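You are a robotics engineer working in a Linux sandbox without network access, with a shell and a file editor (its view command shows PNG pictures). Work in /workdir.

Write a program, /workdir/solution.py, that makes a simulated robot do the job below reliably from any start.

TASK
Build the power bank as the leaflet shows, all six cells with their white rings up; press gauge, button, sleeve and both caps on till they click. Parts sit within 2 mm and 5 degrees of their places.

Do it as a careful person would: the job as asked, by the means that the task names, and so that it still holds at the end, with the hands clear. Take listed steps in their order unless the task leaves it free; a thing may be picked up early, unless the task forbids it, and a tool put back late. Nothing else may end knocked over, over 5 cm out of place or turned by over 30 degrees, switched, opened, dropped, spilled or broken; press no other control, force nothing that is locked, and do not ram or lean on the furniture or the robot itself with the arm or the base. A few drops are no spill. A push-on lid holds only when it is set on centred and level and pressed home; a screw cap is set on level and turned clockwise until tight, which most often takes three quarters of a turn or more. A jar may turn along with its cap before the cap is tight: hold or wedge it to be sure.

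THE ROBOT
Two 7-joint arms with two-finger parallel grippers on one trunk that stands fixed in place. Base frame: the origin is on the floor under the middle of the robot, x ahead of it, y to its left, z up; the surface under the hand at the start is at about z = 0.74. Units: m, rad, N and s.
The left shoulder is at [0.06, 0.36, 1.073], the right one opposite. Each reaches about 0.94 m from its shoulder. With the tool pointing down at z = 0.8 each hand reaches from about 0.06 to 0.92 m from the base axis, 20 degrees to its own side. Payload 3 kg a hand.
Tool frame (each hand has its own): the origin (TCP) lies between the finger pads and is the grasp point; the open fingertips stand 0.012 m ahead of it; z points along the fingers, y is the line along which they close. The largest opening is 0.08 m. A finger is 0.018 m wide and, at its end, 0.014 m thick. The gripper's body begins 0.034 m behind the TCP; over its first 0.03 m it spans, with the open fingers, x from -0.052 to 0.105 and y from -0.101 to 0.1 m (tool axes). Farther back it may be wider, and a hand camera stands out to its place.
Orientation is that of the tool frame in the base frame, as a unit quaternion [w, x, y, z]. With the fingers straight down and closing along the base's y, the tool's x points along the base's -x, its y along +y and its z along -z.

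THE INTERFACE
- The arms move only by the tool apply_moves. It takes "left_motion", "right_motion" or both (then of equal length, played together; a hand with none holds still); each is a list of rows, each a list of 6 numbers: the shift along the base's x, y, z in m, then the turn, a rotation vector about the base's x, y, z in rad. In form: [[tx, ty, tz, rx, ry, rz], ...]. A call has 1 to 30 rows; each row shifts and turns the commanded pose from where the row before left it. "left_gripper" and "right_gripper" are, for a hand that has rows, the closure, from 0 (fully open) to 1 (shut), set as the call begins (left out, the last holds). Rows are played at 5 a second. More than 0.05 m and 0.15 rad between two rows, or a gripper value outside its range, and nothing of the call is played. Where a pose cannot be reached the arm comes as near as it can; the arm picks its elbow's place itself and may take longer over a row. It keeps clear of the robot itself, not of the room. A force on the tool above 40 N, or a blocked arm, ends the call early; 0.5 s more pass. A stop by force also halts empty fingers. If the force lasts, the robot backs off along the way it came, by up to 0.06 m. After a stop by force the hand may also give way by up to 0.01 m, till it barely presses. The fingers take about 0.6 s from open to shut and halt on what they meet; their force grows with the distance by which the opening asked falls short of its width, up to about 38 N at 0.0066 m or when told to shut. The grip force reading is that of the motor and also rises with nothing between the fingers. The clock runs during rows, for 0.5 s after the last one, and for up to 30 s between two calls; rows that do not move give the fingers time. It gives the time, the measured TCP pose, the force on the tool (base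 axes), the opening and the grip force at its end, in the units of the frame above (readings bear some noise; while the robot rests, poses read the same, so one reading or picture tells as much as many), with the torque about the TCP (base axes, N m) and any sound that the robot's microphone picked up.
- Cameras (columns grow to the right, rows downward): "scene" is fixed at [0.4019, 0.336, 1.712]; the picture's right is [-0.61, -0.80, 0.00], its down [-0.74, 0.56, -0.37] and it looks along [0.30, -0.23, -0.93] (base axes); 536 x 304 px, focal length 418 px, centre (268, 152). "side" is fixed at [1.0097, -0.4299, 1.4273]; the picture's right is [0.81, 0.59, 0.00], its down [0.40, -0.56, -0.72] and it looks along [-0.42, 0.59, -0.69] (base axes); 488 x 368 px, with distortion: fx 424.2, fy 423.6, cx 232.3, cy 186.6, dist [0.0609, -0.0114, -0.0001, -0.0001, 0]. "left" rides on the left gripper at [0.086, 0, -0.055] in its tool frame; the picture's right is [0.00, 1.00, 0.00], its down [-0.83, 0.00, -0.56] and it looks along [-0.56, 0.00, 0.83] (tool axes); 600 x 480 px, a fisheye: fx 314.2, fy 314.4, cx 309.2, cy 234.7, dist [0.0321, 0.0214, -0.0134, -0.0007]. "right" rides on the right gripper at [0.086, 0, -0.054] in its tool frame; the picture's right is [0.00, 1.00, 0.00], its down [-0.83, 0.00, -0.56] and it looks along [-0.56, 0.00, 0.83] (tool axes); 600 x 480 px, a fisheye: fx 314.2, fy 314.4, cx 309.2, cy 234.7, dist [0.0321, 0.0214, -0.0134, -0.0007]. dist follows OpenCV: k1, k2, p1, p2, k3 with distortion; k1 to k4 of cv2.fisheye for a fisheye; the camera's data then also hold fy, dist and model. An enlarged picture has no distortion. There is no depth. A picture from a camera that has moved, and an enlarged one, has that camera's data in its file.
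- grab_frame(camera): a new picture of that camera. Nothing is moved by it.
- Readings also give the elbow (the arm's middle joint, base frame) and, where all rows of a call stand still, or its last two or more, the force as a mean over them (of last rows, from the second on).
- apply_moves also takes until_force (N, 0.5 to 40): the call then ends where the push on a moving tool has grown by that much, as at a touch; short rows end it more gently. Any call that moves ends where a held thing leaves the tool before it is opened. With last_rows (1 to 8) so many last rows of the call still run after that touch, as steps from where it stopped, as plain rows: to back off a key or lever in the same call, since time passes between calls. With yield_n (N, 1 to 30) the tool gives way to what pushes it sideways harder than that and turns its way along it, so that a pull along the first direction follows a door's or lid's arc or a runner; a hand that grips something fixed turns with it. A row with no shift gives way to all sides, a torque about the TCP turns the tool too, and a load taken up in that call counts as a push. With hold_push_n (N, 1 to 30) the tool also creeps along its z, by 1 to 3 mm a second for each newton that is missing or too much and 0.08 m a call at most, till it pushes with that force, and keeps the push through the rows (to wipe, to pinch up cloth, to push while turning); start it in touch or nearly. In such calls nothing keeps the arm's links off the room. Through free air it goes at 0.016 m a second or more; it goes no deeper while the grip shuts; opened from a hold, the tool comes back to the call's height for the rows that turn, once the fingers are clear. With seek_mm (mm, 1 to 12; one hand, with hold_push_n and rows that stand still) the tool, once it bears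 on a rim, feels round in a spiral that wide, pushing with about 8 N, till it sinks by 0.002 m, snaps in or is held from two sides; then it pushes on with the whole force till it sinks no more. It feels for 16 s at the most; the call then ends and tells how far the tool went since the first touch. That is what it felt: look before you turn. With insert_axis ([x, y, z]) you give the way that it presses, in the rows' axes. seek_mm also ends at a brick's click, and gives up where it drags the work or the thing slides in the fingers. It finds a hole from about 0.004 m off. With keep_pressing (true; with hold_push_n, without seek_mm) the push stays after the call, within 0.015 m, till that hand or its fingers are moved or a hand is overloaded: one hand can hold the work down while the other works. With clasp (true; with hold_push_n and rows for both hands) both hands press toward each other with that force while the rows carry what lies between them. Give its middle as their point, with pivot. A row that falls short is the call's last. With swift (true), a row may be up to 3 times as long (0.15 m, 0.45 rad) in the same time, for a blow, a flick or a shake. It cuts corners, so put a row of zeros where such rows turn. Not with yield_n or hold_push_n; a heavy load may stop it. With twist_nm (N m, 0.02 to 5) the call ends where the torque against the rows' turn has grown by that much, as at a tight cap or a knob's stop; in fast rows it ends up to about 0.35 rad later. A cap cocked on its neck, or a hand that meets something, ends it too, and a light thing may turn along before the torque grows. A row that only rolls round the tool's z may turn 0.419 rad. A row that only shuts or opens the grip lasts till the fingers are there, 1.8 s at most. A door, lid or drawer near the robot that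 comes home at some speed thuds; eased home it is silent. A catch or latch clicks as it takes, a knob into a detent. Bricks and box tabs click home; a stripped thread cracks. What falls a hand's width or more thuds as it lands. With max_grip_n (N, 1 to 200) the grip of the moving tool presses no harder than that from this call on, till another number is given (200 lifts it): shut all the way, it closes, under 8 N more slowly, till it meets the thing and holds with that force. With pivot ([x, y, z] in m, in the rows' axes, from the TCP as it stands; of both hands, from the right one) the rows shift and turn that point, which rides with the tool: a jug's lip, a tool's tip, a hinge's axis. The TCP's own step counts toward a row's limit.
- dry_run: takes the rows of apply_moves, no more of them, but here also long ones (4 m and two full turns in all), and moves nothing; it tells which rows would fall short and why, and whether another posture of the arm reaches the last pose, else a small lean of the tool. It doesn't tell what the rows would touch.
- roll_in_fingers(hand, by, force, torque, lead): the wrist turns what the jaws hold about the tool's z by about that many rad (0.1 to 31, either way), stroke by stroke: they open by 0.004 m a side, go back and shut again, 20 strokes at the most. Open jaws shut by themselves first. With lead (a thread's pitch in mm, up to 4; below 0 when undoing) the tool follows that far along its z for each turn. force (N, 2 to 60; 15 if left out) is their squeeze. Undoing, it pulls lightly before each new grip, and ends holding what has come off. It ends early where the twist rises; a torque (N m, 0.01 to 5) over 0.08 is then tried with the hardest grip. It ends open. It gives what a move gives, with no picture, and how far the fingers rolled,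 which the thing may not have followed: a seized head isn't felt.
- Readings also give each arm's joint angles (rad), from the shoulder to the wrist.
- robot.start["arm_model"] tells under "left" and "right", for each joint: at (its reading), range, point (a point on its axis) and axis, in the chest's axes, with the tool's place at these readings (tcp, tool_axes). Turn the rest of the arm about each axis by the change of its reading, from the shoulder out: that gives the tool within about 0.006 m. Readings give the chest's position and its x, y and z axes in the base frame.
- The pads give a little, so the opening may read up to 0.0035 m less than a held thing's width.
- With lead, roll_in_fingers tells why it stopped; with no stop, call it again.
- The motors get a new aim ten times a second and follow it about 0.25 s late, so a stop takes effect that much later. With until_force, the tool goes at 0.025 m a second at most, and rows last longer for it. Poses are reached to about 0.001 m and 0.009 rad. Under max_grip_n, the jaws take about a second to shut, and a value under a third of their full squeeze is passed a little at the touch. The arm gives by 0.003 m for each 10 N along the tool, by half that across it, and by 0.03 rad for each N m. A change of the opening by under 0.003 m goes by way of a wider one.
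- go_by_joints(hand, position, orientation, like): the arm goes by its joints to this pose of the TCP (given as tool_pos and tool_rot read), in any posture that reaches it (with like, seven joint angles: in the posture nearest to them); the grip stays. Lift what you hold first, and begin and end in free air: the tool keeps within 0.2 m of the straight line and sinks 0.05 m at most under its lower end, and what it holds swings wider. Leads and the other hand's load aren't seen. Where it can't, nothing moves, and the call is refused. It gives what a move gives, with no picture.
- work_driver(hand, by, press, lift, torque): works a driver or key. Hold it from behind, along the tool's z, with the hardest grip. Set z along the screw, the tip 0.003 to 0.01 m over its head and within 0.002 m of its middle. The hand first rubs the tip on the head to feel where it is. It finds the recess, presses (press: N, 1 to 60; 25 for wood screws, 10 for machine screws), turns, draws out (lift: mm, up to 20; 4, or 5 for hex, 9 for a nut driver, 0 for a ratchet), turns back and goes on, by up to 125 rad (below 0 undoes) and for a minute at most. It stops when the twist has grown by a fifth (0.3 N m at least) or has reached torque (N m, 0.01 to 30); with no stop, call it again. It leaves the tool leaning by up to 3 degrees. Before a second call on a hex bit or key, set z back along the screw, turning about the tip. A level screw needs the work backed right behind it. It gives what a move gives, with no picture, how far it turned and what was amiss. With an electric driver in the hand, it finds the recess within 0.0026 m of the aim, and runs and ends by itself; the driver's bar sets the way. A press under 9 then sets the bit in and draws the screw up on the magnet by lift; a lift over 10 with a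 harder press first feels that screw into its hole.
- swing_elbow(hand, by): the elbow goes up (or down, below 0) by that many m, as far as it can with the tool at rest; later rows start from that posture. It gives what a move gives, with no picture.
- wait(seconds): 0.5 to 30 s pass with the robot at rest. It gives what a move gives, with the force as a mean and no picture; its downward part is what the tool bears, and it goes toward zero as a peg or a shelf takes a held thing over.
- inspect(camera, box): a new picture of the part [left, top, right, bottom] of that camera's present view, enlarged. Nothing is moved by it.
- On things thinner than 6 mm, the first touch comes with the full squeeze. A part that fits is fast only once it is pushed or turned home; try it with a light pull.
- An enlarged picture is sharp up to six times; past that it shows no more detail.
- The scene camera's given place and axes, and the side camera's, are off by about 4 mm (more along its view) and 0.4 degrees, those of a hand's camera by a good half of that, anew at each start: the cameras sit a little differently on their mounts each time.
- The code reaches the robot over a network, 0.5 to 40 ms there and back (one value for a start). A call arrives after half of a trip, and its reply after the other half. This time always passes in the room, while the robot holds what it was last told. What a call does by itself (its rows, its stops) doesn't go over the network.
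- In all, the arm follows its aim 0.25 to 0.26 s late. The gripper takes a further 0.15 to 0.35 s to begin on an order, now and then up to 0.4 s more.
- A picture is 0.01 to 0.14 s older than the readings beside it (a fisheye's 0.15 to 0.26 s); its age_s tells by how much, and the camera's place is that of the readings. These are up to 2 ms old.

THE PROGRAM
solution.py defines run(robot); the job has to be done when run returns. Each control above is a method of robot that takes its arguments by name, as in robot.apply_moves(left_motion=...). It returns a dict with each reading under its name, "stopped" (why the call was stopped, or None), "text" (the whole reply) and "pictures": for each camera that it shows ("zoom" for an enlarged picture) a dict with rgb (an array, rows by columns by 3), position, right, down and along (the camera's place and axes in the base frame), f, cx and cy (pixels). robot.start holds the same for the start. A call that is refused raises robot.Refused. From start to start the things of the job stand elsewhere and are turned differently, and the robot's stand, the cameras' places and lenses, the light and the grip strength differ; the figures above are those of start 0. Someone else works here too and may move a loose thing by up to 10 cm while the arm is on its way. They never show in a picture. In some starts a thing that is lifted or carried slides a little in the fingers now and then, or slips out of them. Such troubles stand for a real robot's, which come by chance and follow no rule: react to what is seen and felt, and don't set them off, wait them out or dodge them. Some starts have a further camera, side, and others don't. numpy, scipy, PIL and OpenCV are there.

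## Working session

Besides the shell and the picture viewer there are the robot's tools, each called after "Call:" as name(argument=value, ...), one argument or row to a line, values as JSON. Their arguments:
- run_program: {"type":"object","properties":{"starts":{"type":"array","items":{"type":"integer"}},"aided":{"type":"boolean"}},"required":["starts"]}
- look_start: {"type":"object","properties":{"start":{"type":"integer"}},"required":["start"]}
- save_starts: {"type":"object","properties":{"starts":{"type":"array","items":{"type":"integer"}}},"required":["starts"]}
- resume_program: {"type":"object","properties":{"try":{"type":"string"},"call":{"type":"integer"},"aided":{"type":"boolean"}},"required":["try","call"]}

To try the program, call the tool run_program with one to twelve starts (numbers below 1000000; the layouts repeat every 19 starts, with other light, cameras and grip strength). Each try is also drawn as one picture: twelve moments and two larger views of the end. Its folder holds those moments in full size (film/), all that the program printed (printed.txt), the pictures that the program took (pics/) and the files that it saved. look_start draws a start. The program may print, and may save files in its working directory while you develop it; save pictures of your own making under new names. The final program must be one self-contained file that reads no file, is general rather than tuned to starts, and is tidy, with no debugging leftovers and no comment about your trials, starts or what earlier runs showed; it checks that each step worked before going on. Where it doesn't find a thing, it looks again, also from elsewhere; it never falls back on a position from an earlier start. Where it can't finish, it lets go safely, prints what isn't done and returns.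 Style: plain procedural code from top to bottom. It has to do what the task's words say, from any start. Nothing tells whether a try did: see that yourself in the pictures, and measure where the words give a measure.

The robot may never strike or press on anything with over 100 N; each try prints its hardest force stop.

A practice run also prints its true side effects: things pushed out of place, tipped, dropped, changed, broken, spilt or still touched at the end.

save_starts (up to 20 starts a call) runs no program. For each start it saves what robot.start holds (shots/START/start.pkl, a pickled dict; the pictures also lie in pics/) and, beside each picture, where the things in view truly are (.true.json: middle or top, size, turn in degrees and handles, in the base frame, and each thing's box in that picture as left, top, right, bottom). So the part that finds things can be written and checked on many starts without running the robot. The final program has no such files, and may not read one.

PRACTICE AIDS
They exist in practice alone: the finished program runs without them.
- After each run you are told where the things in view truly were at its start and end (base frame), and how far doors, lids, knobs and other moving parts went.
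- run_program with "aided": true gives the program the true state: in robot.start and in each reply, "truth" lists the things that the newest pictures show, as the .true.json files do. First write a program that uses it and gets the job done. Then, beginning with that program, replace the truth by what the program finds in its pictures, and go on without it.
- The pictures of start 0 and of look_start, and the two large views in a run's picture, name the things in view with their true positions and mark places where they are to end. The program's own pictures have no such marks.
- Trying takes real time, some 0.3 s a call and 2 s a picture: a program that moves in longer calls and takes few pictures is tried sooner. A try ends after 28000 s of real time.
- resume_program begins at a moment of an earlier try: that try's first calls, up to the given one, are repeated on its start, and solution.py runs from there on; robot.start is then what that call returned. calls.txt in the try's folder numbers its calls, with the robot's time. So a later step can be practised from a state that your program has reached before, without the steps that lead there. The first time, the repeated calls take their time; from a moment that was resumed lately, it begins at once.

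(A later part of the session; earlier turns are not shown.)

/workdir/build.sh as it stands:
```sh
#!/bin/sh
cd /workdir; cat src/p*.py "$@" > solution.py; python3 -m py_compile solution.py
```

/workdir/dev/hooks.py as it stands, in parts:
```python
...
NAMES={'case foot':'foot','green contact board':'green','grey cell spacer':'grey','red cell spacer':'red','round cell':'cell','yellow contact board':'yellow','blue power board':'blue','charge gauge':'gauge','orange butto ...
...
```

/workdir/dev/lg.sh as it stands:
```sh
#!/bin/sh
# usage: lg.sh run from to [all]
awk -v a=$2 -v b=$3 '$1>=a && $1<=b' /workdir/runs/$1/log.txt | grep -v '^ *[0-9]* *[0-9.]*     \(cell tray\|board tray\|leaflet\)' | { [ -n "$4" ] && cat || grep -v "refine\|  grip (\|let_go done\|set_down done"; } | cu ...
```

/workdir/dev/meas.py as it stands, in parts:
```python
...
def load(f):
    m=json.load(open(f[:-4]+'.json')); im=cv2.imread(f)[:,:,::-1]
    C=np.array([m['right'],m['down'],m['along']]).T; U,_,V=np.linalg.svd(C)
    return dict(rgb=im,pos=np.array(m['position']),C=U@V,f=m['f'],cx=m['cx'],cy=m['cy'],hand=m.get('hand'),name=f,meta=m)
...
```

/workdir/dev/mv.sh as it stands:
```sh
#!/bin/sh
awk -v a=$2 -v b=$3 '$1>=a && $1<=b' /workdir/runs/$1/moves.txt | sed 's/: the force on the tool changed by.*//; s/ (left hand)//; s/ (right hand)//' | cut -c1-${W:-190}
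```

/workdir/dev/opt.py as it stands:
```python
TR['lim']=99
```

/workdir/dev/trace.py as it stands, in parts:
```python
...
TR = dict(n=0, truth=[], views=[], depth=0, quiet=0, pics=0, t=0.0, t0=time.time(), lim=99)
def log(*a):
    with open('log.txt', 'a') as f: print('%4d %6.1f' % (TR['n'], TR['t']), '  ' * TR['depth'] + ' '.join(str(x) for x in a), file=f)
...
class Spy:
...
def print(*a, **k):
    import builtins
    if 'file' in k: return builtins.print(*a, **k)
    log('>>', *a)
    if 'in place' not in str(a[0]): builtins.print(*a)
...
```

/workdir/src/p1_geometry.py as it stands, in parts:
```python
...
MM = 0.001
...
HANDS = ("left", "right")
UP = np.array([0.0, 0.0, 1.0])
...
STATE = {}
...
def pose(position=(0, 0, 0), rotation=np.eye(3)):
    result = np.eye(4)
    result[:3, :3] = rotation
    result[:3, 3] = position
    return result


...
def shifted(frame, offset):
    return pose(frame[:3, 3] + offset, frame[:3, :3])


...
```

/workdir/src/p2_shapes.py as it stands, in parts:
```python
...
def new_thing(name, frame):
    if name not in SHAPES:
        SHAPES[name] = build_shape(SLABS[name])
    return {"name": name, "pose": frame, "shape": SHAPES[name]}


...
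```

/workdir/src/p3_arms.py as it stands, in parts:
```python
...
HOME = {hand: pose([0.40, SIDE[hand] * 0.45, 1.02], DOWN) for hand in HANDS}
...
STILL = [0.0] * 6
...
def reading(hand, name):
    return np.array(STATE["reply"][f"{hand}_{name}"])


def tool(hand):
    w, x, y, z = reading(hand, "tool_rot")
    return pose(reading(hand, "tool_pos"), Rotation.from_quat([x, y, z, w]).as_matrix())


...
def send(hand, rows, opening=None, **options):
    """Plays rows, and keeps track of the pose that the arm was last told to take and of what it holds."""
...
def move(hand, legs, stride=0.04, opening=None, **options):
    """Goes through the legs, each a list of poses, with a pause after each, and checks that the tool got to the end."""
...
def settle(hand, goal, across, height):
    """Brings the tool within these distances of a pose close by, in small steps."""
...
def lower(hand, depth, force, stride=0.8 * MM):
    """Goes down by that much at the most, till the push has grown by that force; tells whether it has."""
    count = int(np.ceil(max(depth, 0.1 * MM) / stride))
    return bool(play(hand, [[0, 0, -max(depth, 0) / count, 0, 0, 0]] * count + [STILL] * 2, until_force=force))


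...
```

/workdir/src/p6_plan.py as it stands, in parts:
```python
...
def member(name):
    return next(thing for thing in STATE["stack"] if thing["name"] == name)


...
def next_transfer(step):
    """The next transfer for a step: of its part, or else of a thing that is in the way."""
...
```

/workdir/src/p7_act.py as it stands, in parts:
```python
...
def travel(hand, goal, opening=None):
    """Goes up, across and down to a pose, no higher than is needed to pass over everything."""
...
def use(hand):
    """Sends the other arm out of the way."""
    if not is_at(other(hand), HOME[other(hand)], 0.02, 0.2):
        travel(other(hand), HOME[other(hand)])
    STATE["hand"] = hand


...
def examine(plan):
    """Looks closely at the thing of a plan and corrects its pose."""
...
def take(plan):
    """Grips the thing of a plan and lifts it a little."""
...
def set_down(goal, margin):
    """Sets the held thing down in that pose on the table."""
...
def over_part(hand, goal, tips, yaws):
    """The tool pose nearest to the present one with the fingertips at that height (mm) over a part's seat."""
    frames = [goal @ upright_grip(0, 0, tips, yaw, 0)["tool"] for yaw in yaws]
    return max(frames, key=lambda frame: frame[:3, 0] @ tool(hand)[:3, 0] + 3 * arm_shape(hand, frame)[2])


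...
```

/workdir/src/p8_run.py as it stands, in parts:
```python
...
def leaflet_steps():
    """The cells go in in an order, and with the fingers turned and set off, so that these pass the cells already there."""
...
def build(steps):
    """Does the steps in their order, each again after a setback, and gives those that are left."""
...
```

```bash
cd /workdir && cat > dev/x2.py <<'E'
import glob
def where(tag):
    r = STATE['robot'].r.inspect(camera=STATE['hand'], box=[200, 200, 400, 400]); TR['n'] += 1
    log(tag, ' '.join('%s %s' % (NAMES.get(t['name'], t['name'])[:6], np.round(np.array(t['centre']) * 1e3).astype(int)) for t in r['truth'] if NAMES.get(t['name']) in [m['name'] for m in STATE['stack']]))
def pull(hand, name, tips, width, rise):
    th = member(name); fr = over_part(hand, th['pose'], tips, (90, 270))
    travel(hand, shifted(fr, 0.015 * UP), width + 8 * MM); move(hand, [[shifted(fr, MM * UP)]], 4 * MM, until_force=4); settle(hand, fr, .5 * MM, .35 * MM)
    send(hand, [STILL] * 5, opening=0)
    send(hand, [[0, 0, rise / 6, 0, 0, 0]] * 6 + [STILL] * 3); where('lifted ' + name)
    lower(hand, rise + MM, 2.5); send(hand, [STILL] * 5, opening=width + 8 * MM); move(hand, [[shifted(fr, 0.03 * UP)]])
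def poke(hand, name, x, y, z, forces, opening=0.0):
    fr = over_part(hand, member(name)['pose'] @ pose([x * MM, y * MM, 0]), z, (90, 270))
    travel(hand, shifted(fr, 0.012 * UP), opening); lower(hand, 0.016, 3, 1.5 * MM)
    for f in forces:
        send(hand, [STILL] * 10, hold_push_n=f, keep_pressing=True); log('poke', name, x, y, f, reading(hand, 'contact_force'), '%.1f' % (tool(hand)[2, 3] * 1e3 - fr[2, 3] * 1e3))
    STATE['aim'][hand] = tool(hand); move(hand, [[shifted(fr, 0.02 * UP)]], 0.005); log('poked')
def run(robot):
    os.makedirs('v', exist_ok=True); robot = Spy(robot)
    foot = [t for t in robot.start['truth'] if t['name'] == 'case foot'][0]['centre']
    s = 3 if abs(foot[0] - .797) < .003 else 8 if len(robot.start['truth']) and abs(robot.start['left_tool_pos'][0] - X8) < 1e-3 else 9
    f = sorted(glob.glob('/workdir/runs/020_start%d/state*.pkl' % s), key=lambda f: int(f.split('state')[-1][:-4]))[0]
    S, no = pickle.load(open(f, 'rb')); STATE.update(S, robot=robot, reply=robot.start)
    for t in STATE['things'] + STATE['stack']: t['shape'] = new_thing(t['name'], None)['shape']
    for h in HANDS: STATE['aim'][h] = tool(h); move(h, [[HOME[h]]], opening=0.08)
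    steps = leaflet_steps(); F = (5, 9, 13, 18, 25, 32)
    if s != 8:
        build([steps[0], steps[14]]); h = STATE['hand']
        jobs = [lambda: poke(h, 'sleeve', 0, 0, 80, F, 0.04), lambda: poke(h, 'sleeve', 32, 0, 80, F), lambda: pull(h, 'sleeve', 66, 52.3 * MM, 8 * MM)]
        def cap():
            STATE['stack'].append(dict(member('foot'), name='blue')); build([steps[15]])
        jobs += [cap, lambda: pull(STATE['hand'], 'top cap', 4.5, 52.2 * MM, 8 * MM), lambda: poke(STATE['hand'], 'top cap', 0, 0, 8.5, F, 0.03), lambda: poke(STATE['hand'], 'top cap', 0, 25, 8.5, F, 0.02), lambda: pull(STATE['hand'], 'top cap', 4.5, 52.2 * MM, 8 * MM)]
    else:
        plan = next_transfer({'name': 'blue'}); use(plan['hand']); examine(plan); plan = next_transfer({'name': 'blue'}); use(plan['hand']); examine(plan); take(plan); set_down(plan['goal'], plan['put_margin']); examine(plan)
        STATE['stack'].append(plan['thing']); build([steps[12], steps[13], dict(steps[16], guides=['blue'])]); h = STATE['hand']
        jobs = [lambda: poke(h, 'gauge', 0, 0, 10, F), lambda: poke(h, 'button', 0, 0, 10.6, F), lambda: poke(h, 'dust cap', 0, 0, 17.2, F), lambda: pull(h, 'dust cap', 11, 12 * MM, 8 * MM), lambda: pull(h, 'button', 6, 10 * MM, 5 * MM)]
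    for f in jobs:
        try: f()
        except Exception: log(traceback.format_exc())
    log('END real %.0f' % (time.time() - TR['t0']))
E
python3 - <<'E'
import pickle,glob
for s in (3,8,9):
    f=glob.glob('/workdir/shots/%d/start.pkl'%s)
    if f:
        d=pickle.load(open(f[0],'rb')); print(s,d['left_tool_pos'])
E
grep -m1 -A0 "PLAN foot" runs/020_start8/log.txt runs/020_start9/log.txt | cut -c1-150
```

```text
3 [0.4575, 0.3961, 1.0564]
8 [0.4576, 0.2819, 0.9952]
9 [0.5933, 0.3667, 1.03]
runs/020_start8/log.txt:  47   48.2 PLAN foot : foot left stage cost 1.2 from (806.39 150.70 740.00) yaw 109.38 tilt 0.00 to (708.75 11.25 745.00) yaw
--
runs/020_start9/log.txt:  48   50.4 PLAN foot : foot left stage cost 2.9 from (780.54 176.39 740.00) yaw 77.37 tilt 0.00 to (786.75 167.25 740.00) yaw
```

```bash
cd /workdir && sed -i "s/s = 3 if abs(foot\[0\] - .797).*/y = robot.start['left_tool_pos'][1]; s = 3 if abs(y - .3961) < .002 else 8 if abs(y - .2819) < .002 else 9/" dev/x2.py && ./build.sh dev/hooks.py dev/trace.py dev/opt.py dev/x2.py
```

```text
(no output)
```

Call:
run_program(
  starts=[3,8,9],
  aided=true,
)

```text
start 3: the program ran to its end; ended at 197 s after 114 calls; force stops 0; side effects: pb lid is still touched; picture: runs/022_start3/film.png
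truly, at the start (base frame, m): case foot middle [0.797, 0.149, 0.745], turned -100.0 degrees; green contact board middle [0.785, 0.255, 0.755], turned -90.0 degrees; grey cell spacer middle [0.762, 0.465, 0.749], turned -174.0 degrees; red cell spacer middle [0.585, 0.481, 0.751], turned -146.0 degrees; round cell middle [0.684, 0.154, 0.772], turned -135.0 degrees; round cell middle [0.557, 0.239, 0.772], turned 45.0 degrees; round cell middle [0.883, 0.452, 0.772], turned -125.0 degrees; round cell middle [0.606, 0.198, 0.772], turned -43.0 degrees; round cell middle [0.553, 0.34, 0.772], turned -92.0 degrees; round cell middle [0.707, 0.495, 0.772], turned -25.0 degrees; yellow contact board middle [0.635, 0.045, 0.755], turned -90.0 degrees; blue power board middle [0.788, -0.124, 0.76], turned 125.0 degrees; charge gauge middle [0.724, -0.155, 0.748], turned 47.0 degrees; orange button middle [0.55, -0.044, 0.745], turned 123.0 degrees; case sleeve middle [0.612, 0.128, 0.78], turned 176.0 degrees; top cap middle [0.62, -0.111, 0.749], turned 125.0 degrees
truly, at the end (base frame, m): case foot middle [0.743, -0.005, 0.751], turned -90.0 degrees; green contact board middle [0.785, 0.255, 0.755], turned -90.0 degrees; grey cell spacer middle [0.762, 0.465, 0.749], turned -174.0 degrees; red cell spacer middle [0.585, 0.481, 0.751], turned -146.0 degrees; round cell middle [0.684, 0.154, 0.772], turned -135.0 degrees; round cell middle [0.557, 0.239, 0.772], turned 45.0 degrees; round cell middle [0.883, 0.452, 0.772], turned -125.0 degrees; round cell middle [0.606, 0.198, 0.772], turned -43.0 degrees; round cell middle [0.553, 0.34, 0.772], turned -92.0 degrees; round cell middle [0.707, 0.495, 0.772], turned -25.0 degrees; yellow contact board middle [0.635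, 0.045, 0.755], turned -90.0 degrees; blue power board middle [0.79, -0.124, 0.76], turned 126.0 degrees; charge gauge middle [0.724, -0.156, 0.748], turned 46.0 degrees; orange button middle [0.55, -0.044, 0.745], turned 123.0 degrees; case sleeve middle [0.743, -0.007, 0.79], turned -90.0 degrees; top cap middle [0.743, -0.009, 0.83], turned 90.0 degrees

start 8: the program ran to its end; ended at 421 s after 223 calls; force stops 0; side effects: pb gauge is still touched; picture: runs/022_start8/film.png
truly, at the start (base frame, m): case foot middle [0.806, 0.15, 0.745], turned 109.0 degrees; green contact board middle [0.785, 0.255, 0.755], turned -90.0 degrees; grey cell spacer middle [0.737, 0.323, 0.751], turned -85.0 degrees; red cell spacer middle [0.79, 0.519, 0.748], turned 9.0 degrees; round cell middle [0.669, 0.435, 0.777], turned 19.0 degrees; round cell middle [0.721, 0.228, 0.777], turned 61.0 degrees; round cell middle [0.787, 0.399, 0.777], turned -69.0 degrees; round cell middle [0.696, 0.189, 0.772], turned -97.0 degrees; round cell middle [0.627, 0.51, 0.772], turned 19.0 degrees; round cell middle [0.574, 0.14, 0.772], turned -155.0 degrees; yellow contact board middle [0.622, 0.04, 0.755], turned -88.0 degrees; blue power board middle [0.64, 0.143, 0.746], turned -167.0 degrees; charge gauge middle [0.594, -0.213, 0.745], turned -62.0 degrees; orange button middle [0.584, 0.181, 0.745], turned 123.0 degrees; case sleeve middle [0.751, -0.214, 0.78], turned 75.0 degrees; top cap middle [0.701, -0.086, 0.749], turned -35.0 degrees
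truly, at the end (base frame, m): case foot middle [0.806, 0.15, 0.745], turned 109.0 degrees; green contact board middle [0.785, 0.255, 0.755], turned -90.0 degrees; grey cell spacer middle [0.737, 0.323, 0.751], turned -85.0 degrees; red cell spacer middle [0.79, 0.519, 0.748], turned 9.0 degrees; round cell middle [0.669, 0.435, 0.777], turned 19.0 degrees; round cell middle [0.721, 0.228, 0.777], turned 61.0 degrees; round cell middle [0.787, 0.399, 0.777], turned -69.0 degrees; round cell middle [0.696, 0.189, 0.772], turned -97.0 degrees; round cell middle [0.627, 0.51, 0.772], turned 19.0 degrees; round cell middle [0.574, 0.14, 0.772], turned -155.0 degrees; yellow contact board middle [0.623, 0.039, 0.755], turned -88.0 degrees; blue power board middle [0.618, -0.106, 0.751], turned 149.0 degrees; charge gauge middle [0.618, -0.106, 0.752], turned -31.0 degrees; orange button middle [0.63, -0.086, 0.755], turned -129.0 degrees; case sleeve middle [0.751, -0.214, 0.78], turned 75.0 degrees; top cap middle [0.702, -0.087, 0.749], turned -35.0 degrees
Trouble with the dust cap: the left arm was stopped: stopped in row 11 (left hand): the force on the tool changed by as much as was asked; the commanded pose now lies on the row's line, as far along as the tool got.
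While setting a part down: the left arm was stopped: stopped in row 9 (left hand): the force on the tool changed by as much as was asked; the commanded pose now lies on the row's line, as far along as the tool got.
While setting a part down: the left arm was stopped: stopped in row 8 (left hand): the force on the tool changed by as much as was asked; the commanded pose now lies on the row's line, as far along as the tool got.
While setting a part down: the left arm was stopped: stopped in row 9 (left hand): the force on the tool changed by as much as was asked; the commanded pose now lies on the row's line, as far along as the tool got.

start 9: the program ran to its end; ended at 301 s after 160 calls; force stops 0; side effects: pb lid is still touched; picture: runs/022_start9/film.png
truly, at the start (base frame, m): case foot middle [0.78, 0.176, 0.745], turned -103.0 degrees; green contact board middle [0.79, 0.27, 0.755], turned -92.0 degrees; grey cell spacer middle [0.773, 0.327, 0.751], turned 86.0 degrees; red cell spacer middle [0.853, 0.431, 0.753], turned -152.0 degrees; round cell middle [0.673, 0.182, 0.772], turned 94.0 degrees; round cell middle [0.552, 0.349, 0.772], turned -22.0 degrees; round cell middle [0.779, 0.424, 0.777], turned 79.0 degrees; round cell middle [0.675, 0.134, 0.772], turned -129.0 degrees; round cell middle [0.713, 0.5, 0.772], turned 6.0 degrees; round cell middle [0.601, 0.186, 0.772], turned 75.0 degrees; yellow contact board middle [0.635, 0.045, 0.755], turned -90.0 degrees; blue power board middle [0.577, -0.163, 0.749], turned 50.0 degrees; charge gauge middle [0.884, -0.116, 0.745], turned 49.0 degrees; orange button middle [0.699, 0.001, 0.75], turned -45.0 degrees; case sleeve middle [0.734, -0.089, 0.785], turned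 -134.0 degrees; top cap middle [0.754, 0.069, 0.749], turned -2.0 degrees
truly, at the end (base frame, m): case foot middle [0.79, 0.166, 0.745], turned 61.0 degrees; green contact board middle [0.79, 0.27, 0.755], turned -92.0 degrees; grey cell spacer middle [0.773, 0.327, 0.751], turned 86.0 degrees; red cell spacer middle [0.853, 0.431, 0.753], turned -152.0 degrees; round cell middle [0.673, 0.182, 0.772], turned 94.0 degrees; round cell middle [0.552, 0.349, 0.772], turned -22.0 degrees; round cell middle [0.779, 0.424, 0.777], turned 79.0 degrees; round cell middle [0.675, 0.134, 0.772], turned -129.0 degrees; round cell middle [0.713, 0.5, 0.772], turned 6.0 degrees; round cell middle [0.601, 0.186, 0.772], turned 75.0 degrees; yellow contact board middle [0.635, 0.045, 0.755], turned -90.0 degrees; blue power board middle [0.577, -0.163, 0.749], turned 50.0 degrees; charge gauge middle [0.884, -0.116, 0.745], turned 49.0 degrees; orange button middle [0.699, 0.001, 0.75], turned -45.0 degrees; case sleeve middle [0.789, 0.164, 0.785], turned -119.0 degrees; top cap middle [0.788, 0.162, 0.825], turned -119.0 degrees
```

```bash
cd /workdir; for s in 3 9 8; do echo "== $s"; grep "##\|poke\|lifted\|STEP\|>>\|Error\|SITS" runs/022_start$s/log.txt | cut -c1-140; done
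```

```text
== 3
   2    6.2 ==== STEP 0 foot real 8
  21   43.1 >> The foot is in place.
  21   43.1 ==== STEP 14 sleeve real 66
  40   75.5     ## heard: snap
  45   81.1   SITS_RIGHT sleeve (739.34 -0.81 749.10) yaw -89.86 tilt 0.05 err [0.4 0.2 0.1] yaw 0.1 T0 flat True 0.6s
  45   81.1 >> The sleeve is in place.
  48   89.1 poke sleeve 0 0 5 [-1.1  1.   4.7] 0.5
  49   91.6 poke sleeve 0 0 9 [0.4 0.5 8.4] 0.3
  50   94.1 poke sleeve 0 0 13 [-2.   1.3 12.9] 0.1
  51   96.6 poke sleeve 0 0 18 [-0.6  1.3 17.7] -0.1
  52   99.1 poke sleeve 0 0 25 [-1.6  2.1 24.2] -0.4
    jobs = [lambda: poke(h, 'sleeve', 0, 0, 80, F, 0.04), lambda: poke(h, 'sleeve', 32, 0, 80, F), lambda: pull(h, 'sleeve', 66, 52.3 * MM, 
  File "solution.py", line 1986, in poke
    send(hand, [STILL] * 10, hold_push_n=f, keep_pressing=True); log('poke', name, x, y, f, reading(hand, 'contact_force'), '%.1f' % (tool(h
    jobs = [lambda: poke(h, 'sleeve', 0, 0, 80, F, 0.04), lambda: poke(h, 'sleeve', 32, 0, 80, F), lambda: pull(h, 'sleeve', 66, 52.3 * MM, 
  File "solution.py", line 1984, in poke
  64  114.4 lifted sleeve foot [740  -2 758] sleeve [740  -1 797]
  67  120.2 ==== STEP 15 top cap real 195
  86  152.5     ## heard: snap
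  91  157.4   SITS_RIGHT top cap (742.99 -3.52 825.23) yaw 90.47 tilt 0.18 err [ 1.  -0.5 -0.3] yaw 0.5 T0 flat True 0.8s
  91  157.4 >> The top cap is in place.
  96  166.3 lifted top cap foot [742  -2 758] blue [ 789 -124  760] sleeve [742  -2 797] top ca [742  -3 837]
 102  179.0 poke top cap 0 0 5 [-0.6  0.8  5.1] -0.7
 103  181.5 poke top cap 0 0 9 [-0.1  0.5  8.9] -0.8
 104  184.1 poke top cap 0 0 13 [ 0.1  0.9 13.3] -0.8
 105  186.6 poke top cap 0 0 18 [-0.2  0.9 17.5] -0.9
 106  189.1 poke top cap 0 0 25 [-1.8  1.8 24.1] -1.0
    jobs += [cap, lambda: pull(STATE['hand'], 'top cap', 4.5, 52.2 * MM, 8 * MM), lambda: poke(STATE['hand'], 'top cap', 0, 0, 8.5, F, 0.03)
  File "solution.py", line 1986, in poke
    send(hand, [STILL] * 10, hold_push_n=f, keep_pressing=True); log('poke', name, x, y, f, reading(hand, 'contact_force'), '%.1f' % (tool(h
    jobs += [cap, lambda: pull(STATE['hand'], 'top cap', 4.5, 52.2 * MM, 8 * MM), lambda: poke(STATE['hand'], 'top cap', 0, 0, 8.5, F, 0.03)
  File "solution.py", line 1984, in poke
    jobs += [cap, lambda: pull(STATE['hand'], 'top cap', 4.5, 52.2 * MM, 8 * MM), lambda: poke(STATE['hand'], 'top cap', 0, 0, 8.5, F, 0.03)
== 9
   2    6.7 ==== STEP 0 foot real 8
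  21   45.2 >> The foot is in place.
  21   45.2 ==== STEP 14 sleeve real 69
  60  128.9     ## heard: snap
  65  134.7   SITS_RIGHT sleeve (785.93 166.85 744.21) yaw 60.14 tilt 0.07 err [-0.1 -0.2  0.2] yaw 0.1 T0 flat True 0.6s
  65  134.7 >> The sleeve is in place.
  68  142.8 poke sleeve 0 0 5 [-0.4  1.1  5.5] 0.6
  69  145.3 poke sleeve 0 0 9 [-0.3  0.7  9.2] 0.2
  70  147.9 poke sleeve 0 0 13 [-2.3  1.  14. ] -0.1
  71  150.4 poke sleeve 0 0 18 [-3.4  0.4 17.1] -0.1
  72  152.9 poke sleeve 0 0 25 [-3.9  0.8 25.5] -0.5
    jobs = [lambda: poke(h, 'sleeve', 0, 0, 80, F, 0.04), lambda: poke(h, 'sleeve', 32, 0, 80, F), lambda: pull(h, 'sleeve', 66, 52.3 * MM, 
  File "solution.py", line 1986, in poke
    send(hand, [STILL] * 10, hold_push_n=f, keep_pressing=True); log('poke', name, x, y, f, reading(hand, 'contact_force'), '%.1f' % (tool(h
    jobs = [lambda: poke(h, 'sleeve', 0, 0, 80, F, 0.04), lambda: poke(h, 'sleeve', 32, 0, 80, F), lambda: pull(h, 'sleeve', 66, 52.3 * MM, 
  File "solution.py", line 1984, in poke
  86  170.0 lifted sleeve foot [788 166 752] sleeve [788 166 791]
  89  175.9 ==== STEP 15 top cap real 259
 129  251.1     ## heard: snap, pop
 135  259.1   SITS_RIGHT top cap (789.74 166.73 820.48) yaw -118.91 tilt 0.02 err [ 0.7  0.7 -0. ] yaw 0.1 T0  True 0.8s
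 135  259.1 >> The top cap is in place.
 140  269.2 ## heard: snap, pop
 142  271.5 lifted top cap foot [789 166 745] blue [ 577 -163  749] sleeve [789 166 784] top ca [790 168 831]
 148  283.4 poke top cap 0 0 5 [-0.9  0.5  4.5] 0.2
 149  285.9 poke top cap 0 0 9 [ 0.3 -0.6  8.9] 0.0
 150  288.5 ## heard: snap
 150  288.5 poke top cap 0 0 13 [-1.6  0.4 13.5] -1.2
 151  291.0 poke top cap 0 0 18 [-1.9  2.1 17.6] -1.2
 152  293.5 ## heard: pop
 152  293.5 poke top cap 0 0 25 [-3.2  0.6 25. ] -1.4
    jobs += [cap, lambda: pull(STATE['hand'], 'top cap', 4.5, 52.2 * MM, 8 * MM), lambda: poke(STATE['hand'], 'top cap', 0, 0, 8.5, F, 0.03)
  File "solution.py", line 1986, in poke
    send(hand, [STILL] * 10, hold_push_n=f, keep_pressing=True); log('poke', name, x, y, f, reading(hand, 'contact_force'), '%.1f' % (tool(h
    jobs += [cap, lambda: pull(STATE['hand'], 'top cap', 4.5, 52.2 * MM, 8 * MM), lambda: poke(STATE['hand'], 'top cap', 0, 0, 8.5, F, 0.03)
  File "solution.py", line 1984, in poke
    jobs += [cap, lambda: pull(STATE['hand'], 'top cap', 4.5, 52.2 * MM, 8 * MM), lambda: poke(STATE['hand'], 'top cap', 0, 0, 8.5, F, 0.03)
== 8
  21   41.8 ==== STEP 12 gauge real 68
  44   80.5     ## heard: snap
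  50   87.1   SITS_RIGHT gauge (610.90 -102.25 746.46) yaw 149.12 tilt 0.23 err [-0.1  0.7 -0.5] yaw 0.1 T0  True 0.7s
  50   87.1 >> The gauge is in place.
  50   87.1 ==== STEP 13 button real 138
  85  154.6     ## heard: snap
  90  160.1   SITS_RIGHT button (623.71 -79.85 749.75) yaw -119.85 tilt 0.22 err [-0.3  1.1  0.1] yaw 9.2 T0 flat True 0.9s
  90  160.1 >> The button is in place.
  90  160.1 ==== STEP 16 dust cap real 250
 104  188.9 >> Trouble with the dust cap: the left arm was stopped: stopped in row 11 (left hand): the force on the tool changed by as much 
 109  203.4   >> While setting a part down: the left arm was stopped: stopped in row 9 (left hand): the force on the tool changed by as much
 113  208.8   >> While setting a part down: the left arm was stopped: stopped in row 8 (left hand): the force on the tool changed by as much
 117  214.4   >> While setting a part down: the left arm was stopped: stopped in row 9 (left hand): the force on the tool changed by as much
 164  270.9 ==== STEP 16 dust cap real 475
 183  342.7     ## heard: snap
 188  348.2   SITS_RIGHT dust cap (600.91 -119.86 751.28) yaw 149.91 tilt 0.23  flat True 0.9s
 188  348.2 >> The dust cap is in place.
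 191  356.4 poke gauge 0 0 5 [-1.5  1.8  6.4] 0.7
 192  358.9 poke gauge 0 0 9 [-3.2  3.6 10. ] 0.9
 193  361.4 poke gauge 0 0 13 [-2.7  3.1 13.4] 0.8
 194  363.9 poke gauge 0 0 18 [-3.5  3.1 18.1] 0.5
 195  366.4 poke gauge 0 0 25 [-4.1  4.  24. ] 0.3
    jobs = [lambda: poke(h, 'gauge', 0, 0, 10, F), lambda: poke(h, 'button', 0, 0, 10.6, F), lambda: poke(h, 'dust cap', 0, 0, 17.2, F), lam
  File "solution.py", line 1986, in poke
    send(hand, [STILL] * 10, hold_push_n=f, keep_pressing=True); log('poke', name, x, y, f, reading(hand, 'contact_force'), '%.1f' % (tool(h
 200  377.7 poke button 0 0 5 [-2.3  0.5  4.9] -0.0
 201  380.2 poke button 0 0 9 [-3.4  1.9  9.4] -0.1
 202  382.8 poke button 0 0 13 [-1.2  0.6 12.8] -0.3
 203  385.3 poke button 0 0 18 [-2.7  1.9 17.2] -0.4
 204  387.8 poke button 0 0 25 [-5.1  3.9 25.6] -0.4
    jobs = [lambda: poke(h, 'gauge', 0, 0, 10, F), lambda: poke(h, 'button', 0, 0, 10.6, F), lambda: poke(h, 'dust cap', 0, 0, 17.2, F), lam
  File "solution.py", line 1986, in poke
    send(hand, [STILL] * 10, hold_push_n=f, keep_pressing=True); log('poke', name, x, y, f, reading(hand, 'contact_force'), '%.1f' % (tool(h
 209  398.6 poke dust cap 0 0 5 [-1.5  1.8  3.8] 0.6
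 210  401.2 poke dust cap 0 0 9 [-0.6  0.9  9.4] 0.5
 211  403.7 poke dust cap 0 0 13 [-3.3  2.1 13.4] 0.1
 212  406.2 poke dust cap 0 0 18 [-2.   2.3 17.4] 0.3
 213  408.8 poke dust cap 0 0 25 [-1.7  2.8 24.4] -0.1
    jobs = [lambda: poke(h, 'gauge', 0, 0, 10, F), lambda: poke(h, 'button', 0, 0, 10.6, F), lambda: poke(h, 'dust cap', 0, 0, 17.2, F), lam
  File "solution.py", line 1986, in poke
    send(hand, [STILL] * 10, hold_push_n=f, keep_pressing=True); log('poke', name, x, y, f, reading(hand, 'contact_force'), '%.1f' % (tool(h
    jobs = [lambda: poke(h, 'gauge', 0, 0, 10, F), lambda: poke(h, 'button', 0, 0, 10.6, F), lambda: poke(h, 'dust cap', 0, 0, 17.2, F), lam
    jobs = [lambda: poke(h, 'gauge', 0, 0, 10, F), lambda: poke(h, 'button', 0, 0, 10.6, F), lambda: poke(h, 'dust cap', 0, 0, 17.2, F), lam
```

```bash
cd /workdir && dev/mv.sh 022_start9 118 153; dev/lg.sh 022_start9 118 130 all; echo; dev/mv.sh 022_start3 82 107
```

```text
 118  229.7 l take<cap 5 (651.60 -103.90 762.00) yaw -90.08 tilt 0.11 F [ 0.6 -0.3  0.1] gap 72.1/38 
 119  231.2 l move<take<cap 5 (652.00 -103.90 773.30) yaw -90.08 tilt 0.11 F [-1.1 -0.4  0. ] gap 72.1/38 
 120  236.7 l move<travel<go_over<aim 24 (810.10 209.30 931.00) yaw 59.90 tilt 0.11 F [ 0.2 -1.  -0.1] gap 72.1/38 
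 123  239.4 l move<travel<aim<insert 8 (788.50 164.90 854.30) yaw 60.93 tilt 0.00 F [ 0.  -0.4  0.1] gap 72.1/38 
 124  240.5 l move<aim<insert<cap 3 (788.50 164.80 853.00) yaw 60.93 tilt 0.00 F [ 0.3 -0.1  0.3] gap 72.1/38 
 126  242.0 l feel_in<insert<cap 3 (788.20 166.00 849.10) yaw 60.93 tilt 0.00 F [-0.7  0.2  0. ] gap 72.1/38 
 127  245.9 l lower<feel_in<insert<cap 20 (787.70 165.10 838.50) yaw 60.93 tilt 0.00 F [-0.2 -0.2  1.5] gap 72.1/38 stopped in row 16
 128  248.2 l lower<feel_in<insert<cap 9 (788.40 165.70 838.40) yaw 60.93 tilt 0.11 F [-1.5 -1.9  7.1] gap 72.1/38 
 129  251.1 l lower<feel_in<insert<cap 12 (789.20 166.20 836.90) yaw 60.93 tilt 0.00 F [-3.1  1.4 17.1] gap 72.1/38 heard: snap, pop
 130  253.9 l let_go<insert<cap 5 (789.10 166.70 837.40) yaw 60.93 tilt 0.16 F [-0.7  1.   0.7] gap 79.2/0 
 131  255.3 l move<let_go<insert<cap 4 (787.10 167.30 839.50) yaw 60.93 tilt 0.11 F [ 1.   0.2 -0.6] gap 79.2/0 
 132  256.6 l move<let_go<insert<cap 4 (789.00 165.70 849.00) yaw 60.93 tilt 0.11 F [1.  0.9 0.3] gap 79.2/0 
 134  259.1 l move<travel<go_over<sits_right 9 (814.50 208.80 953.50) yaw 60.93 tilt 0.11 F [-0.1 -1.  -0.3] gap 79.2/0 
 136  263.6 l move<travel<pull<<lambda> 16 (791.40 165.10 852.00) yaw -28.96 tilt 0.26 F [0.6 1.3 0. ] gap 60.0/0 
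 137  265.4 l move<pull<<lambda> 6 (789.60 166.00 838.00) yaw -28.96 tilt 0.26 F [ 0.  -0.1 -0.3] gap 60.0/0 
 138  266.3 l settle<pull<<lambda> 2 (789.70 165.70 837.00) yaw -28.96 tilt 0.26 F [ 0.1 -0.3  0.8] gap 60.0/0 
 139  267.2 l settle<pull<<lambda> 2 (790.20 167.00 837.00) yaw -28.96 tilt 0.46 F [ 0.2  0.5 -0.1] gap 60.0/0 
 140  269.2 l pull<<lambda> 5 (790.00 166.80 837.10) yaw -28.96 tilt 0.34 F [ 0.  -0.4 -0.3] gap 51.8/38 heard: snap, pop
 141  271.5 l pull<<lambda> 9 (790.60 167.80 844.00) yaw -28.96 tilt 0.34 F [ 0.7  0.2 -0.2] gap 51.8/38 
 143  274.1 l lower<pull<<lambda> 14 (790.10 166.80 838.30) yaw -28.96 tilt 0.36 F [-0.1 -0.2  0.5] gap 51.8/38 stopped in row 10
 144  275.8 l pull<<lambda> 5 (790.10 166.80 838.30) yaw -28.96 tilt 0.36 F [0.2 0.3 0.2] gap 60.8/0 
 145  276.9 l move<pull<<lambda> 3 (791.80 166.30 867.00) yaw -28.96 tilt 0.36 F [ 0.   0.2 -0.3] gap 60.8/0 
 146  278.5 l move<travel<poke<<lambda> 5 (790.20 166.60 851.80) yaw -28.96 tilt 0.11 F [-0.9 -0.6 -0.1] gap 29.6/0 
 147  280.9 l lower<poke<<lambda> 13 (790.20 167.70 841.40) yaw -28.96 tilt 0.11 F [0.3 1.1 0.3] gap 29.6/0 stopped in row 9
 148  283.4 l poke<<lambda> 10 (790.40 167.80 841.20) yaw -28.96 tilt 0.26 F [-0.9  0.5  4.5] gap 29.6/0 
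 149  285.9 l poke<<lambda> 10 (790.50 167.80 841.00) yaw -29.07 tilt 0.36 F [ 0.3 -0.6  8.9] gap 29.6/0 
 150  288.5 l poke<<lambda> 10 (791.10 167.60 839.80) yaw -29.07 tilt 0.41 F [-1.6  0.4 13.5] gap 29.6/0 heard: snap
 151  291.0 l poke<<lambda> 10 (791.60 167.30 839.80) yaw -29.07 tilt 0.47 F [-1.9  2.1 17.6] gap 29.6/0 
 152  293.5 l poke<<lambda> 10 (792.60 167.30 839.60) yaw -29.07 tilt 0.72 F [-3.2  0.6 25. ] gap 29.6/0 heard: pop
 153  294.7 l move<travel<poke<<lambda> 3 (791.50 167.80 840.50) yaw -29.07 tilt 0.58 F [ 3.9 -2.3  7.5] gap 29.6/0 
 119  231.2 TAKE top cap (652.02 -103.53 756.94) yaw 89.92 tilt 0.13 err [0.  0.5 0.4] yaw -0.1 T0   0.4s
 121  236.7       refine top cap [121] IN_GRIP s=0.56 n=252 (810.38 209.90 914.51) yaw -120.11 tilt 0.42
 121  236.7       refine top cap [121] SLID s=0.57 n=252 (810.37 209.91 914.52) yaw -120.14 tilt 0.43
 121  236.7     grip (0.00 -0.04 16.27) yaw -179.98 tilt 0.24
 122  236.7     refine foot+sleeve+blue [122] LEVEL s=0.45 n=789 (788.00 165.33 740.01) yaw -119.16 tilt 0.02
 125  240.5       refine top cap [125] IN_GRIP s=0.56 n=252 (788.55 165.43 836.91) yaw -118.97 tilt 0.32
 125  240.5       refine top cap [125] SLID s=0.56 n=251 (788.55 165.43 836.91) yaw -118.97 tilt 0.32
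 125  240.5     grip (0.09 -0.03 16.22) yaw 179.92 tilt 0.23
 125  240.5     refine sleeve [125] STEADY s=0.73 n=208 (787.58 165.43 744.27) yaw 60.88 tilt 0.09
 125  240.5   AIM top cap (788.55 165.43 836.91) yaw -118.97 tilt 0.32 err [0.5 0.4 0.4] yaw 0.0 T0   0.9s
 129  251.1     ## heard: snap, pop
 129  251.1   feel_in done 

  82  140.8 l feel_in<insert<cap 3 (741.40 -2.10 852.70) yaw 0.57 tilt 0.26 F [ 0.2  0.  -0.4] gap 51.7/22 
  83  144.5 l lower<feel_in<insert<cap 20 (741.00 -2.30 842.80) yaw 0.57 tilt 0.26 F [-0.7  0.2  0.6] gap 51.7/22 stopped in row 16
  84  147.0 l lower<feel_in<insert<cap 10 (741.80 -2.70 842.40) yaw 0.46 tilt 0.23 F [-2.8  0.7  8.2] gap 51.7/22 
  85  149.7 l lower<feel_in<insert<cap 11 (742.80 -2.90 841.20) yaw 0.46 tilt 0.47 F [-3.2  1.9 16.4] gap 51.7/22 
  86  152.5 l let_go<insert<cap 5 (742.50 -3.10 841.70) yaw 0.57 tilt 0.47 F [-0.8 -0.4 -0.1] gap 57.9/0 heard: snap
  87  153.8 l move<let_go<insert<cap 4 (741.20 -1.70 843.60) yaw 0.57 tilt 0.34 F [ 0.3 -0.5  0.1] gap 57.9/0 
  88  155.1 l move<let_go<insert<cap 4 (743.00 -3.90 855.10) yaw 0.46 tilt 0.36 F [-0.1 -0.4  0. ] gap 57.9/0 
  90  157.4 l move<travel<go_over<sits_right 8 (756.80 -5.60 945.10) yaw 0.57 tilt 0.36 F [ 0.1 -0.1 -0.3] gap 57.9/0 
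  92  160.4 l move<travel<pull<<lambda> 8 (742.90 -3.20 856.50) yaw 0.57 tilt 0.36 F [-0.5 -0.2 -0.2] gap 59.9/0 
  93  162.1 l move<pull<<lambda> 6 (742.90 -3.80 842.00) yaw 0.23 tilt 0.36 F [ 0.3 -0.2 -1. ] gap 59.9/0 
  94  164.0 l pull<<lambda> 5 (742.90 -3.60 842.20) yaw 0.23 tilt 0.36 F [-0.2  0.2 -0.3] gap 51.9/22 
  95  166.3 l pull<<lambda> 9 (743.10 -2.60 850.10) yaw 0.23 tilt 0.36 F [-0.4  0.5 -1.5] gap 51.9/22 
  97  169.2 l lower<pull<<lambda> 14 (743.00 -3.20 842.40) yaw 0.23 tilt 0.36 F [ 1.1  0.  -1.5] gap 51.9/22 stopped in row 11
  98  171.1 l pull<<lambda> 5 (742.90 -3.20 842.40) yaw 0.23 tilt 0.36 F [0.9 0.2 0.5] gap 60.0/0 
  99  172.2 l move<pull<<lambda> 3 (742.40 -3.40 871.60) yaw 0.69 tilt 0.26 F [-0.6 -0.8 -0.4] gap 60.0/0 
 100  173.8 l move<travel<poke<<lambda> 5 (742.90 -4.00 857.60) yaw 0.69 tilt 0.26 F [ 0.7 -0.3 -0.4] gap 30.0/0 
 101  176.5 l lower<poke<<lambda> 13 (743.50 -3.70 845.10) yaw 0.69 tilt 0.26 F [ 0.1 -0.7  0.4] gap 30.0/0 stopped in row 11
 102  179.0 l poke<<lambda> 10 (743.90 -4.00 845.00) yaw 0.69 tilt 0.16 F [-0.6  0.8  5.1] gap 29.9/0 
 103  181.5 l poke<<lambda> 10 (744.00 -4.10 844.90) yaw 0.69 tilt 0.34 F [-0.1  0.5  8.9] gap 29.9/0 
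 104  184.1 l poke<<lambda> 10 (744.60 -4.20 844.90) yaw 0.69 tilt 0.46 F [ 0.1  0.9 13.3] gap 29.9/0 
 105  186.6 l poke<<lambda> 10 (744.90 -4.50 844.80) yaw 0.69 tilt 0.47 F [-0.2  0.9 17.5] gap 29.9/0 
 106  189.1 l poke<<lambda> 10 (745.90 -5.00 844.70) yaw 0.69 tilt 0.62 F [-1.8  1.8 24.1] gap 29.9/0 
 107  190.3 l move<travel<poke<<lambda> 3 (745.20 -3.90 845.20) yaw 0.69 tilt 0.36 F [ 2.1 -1.6  7.4] gap 30.1/0 
```

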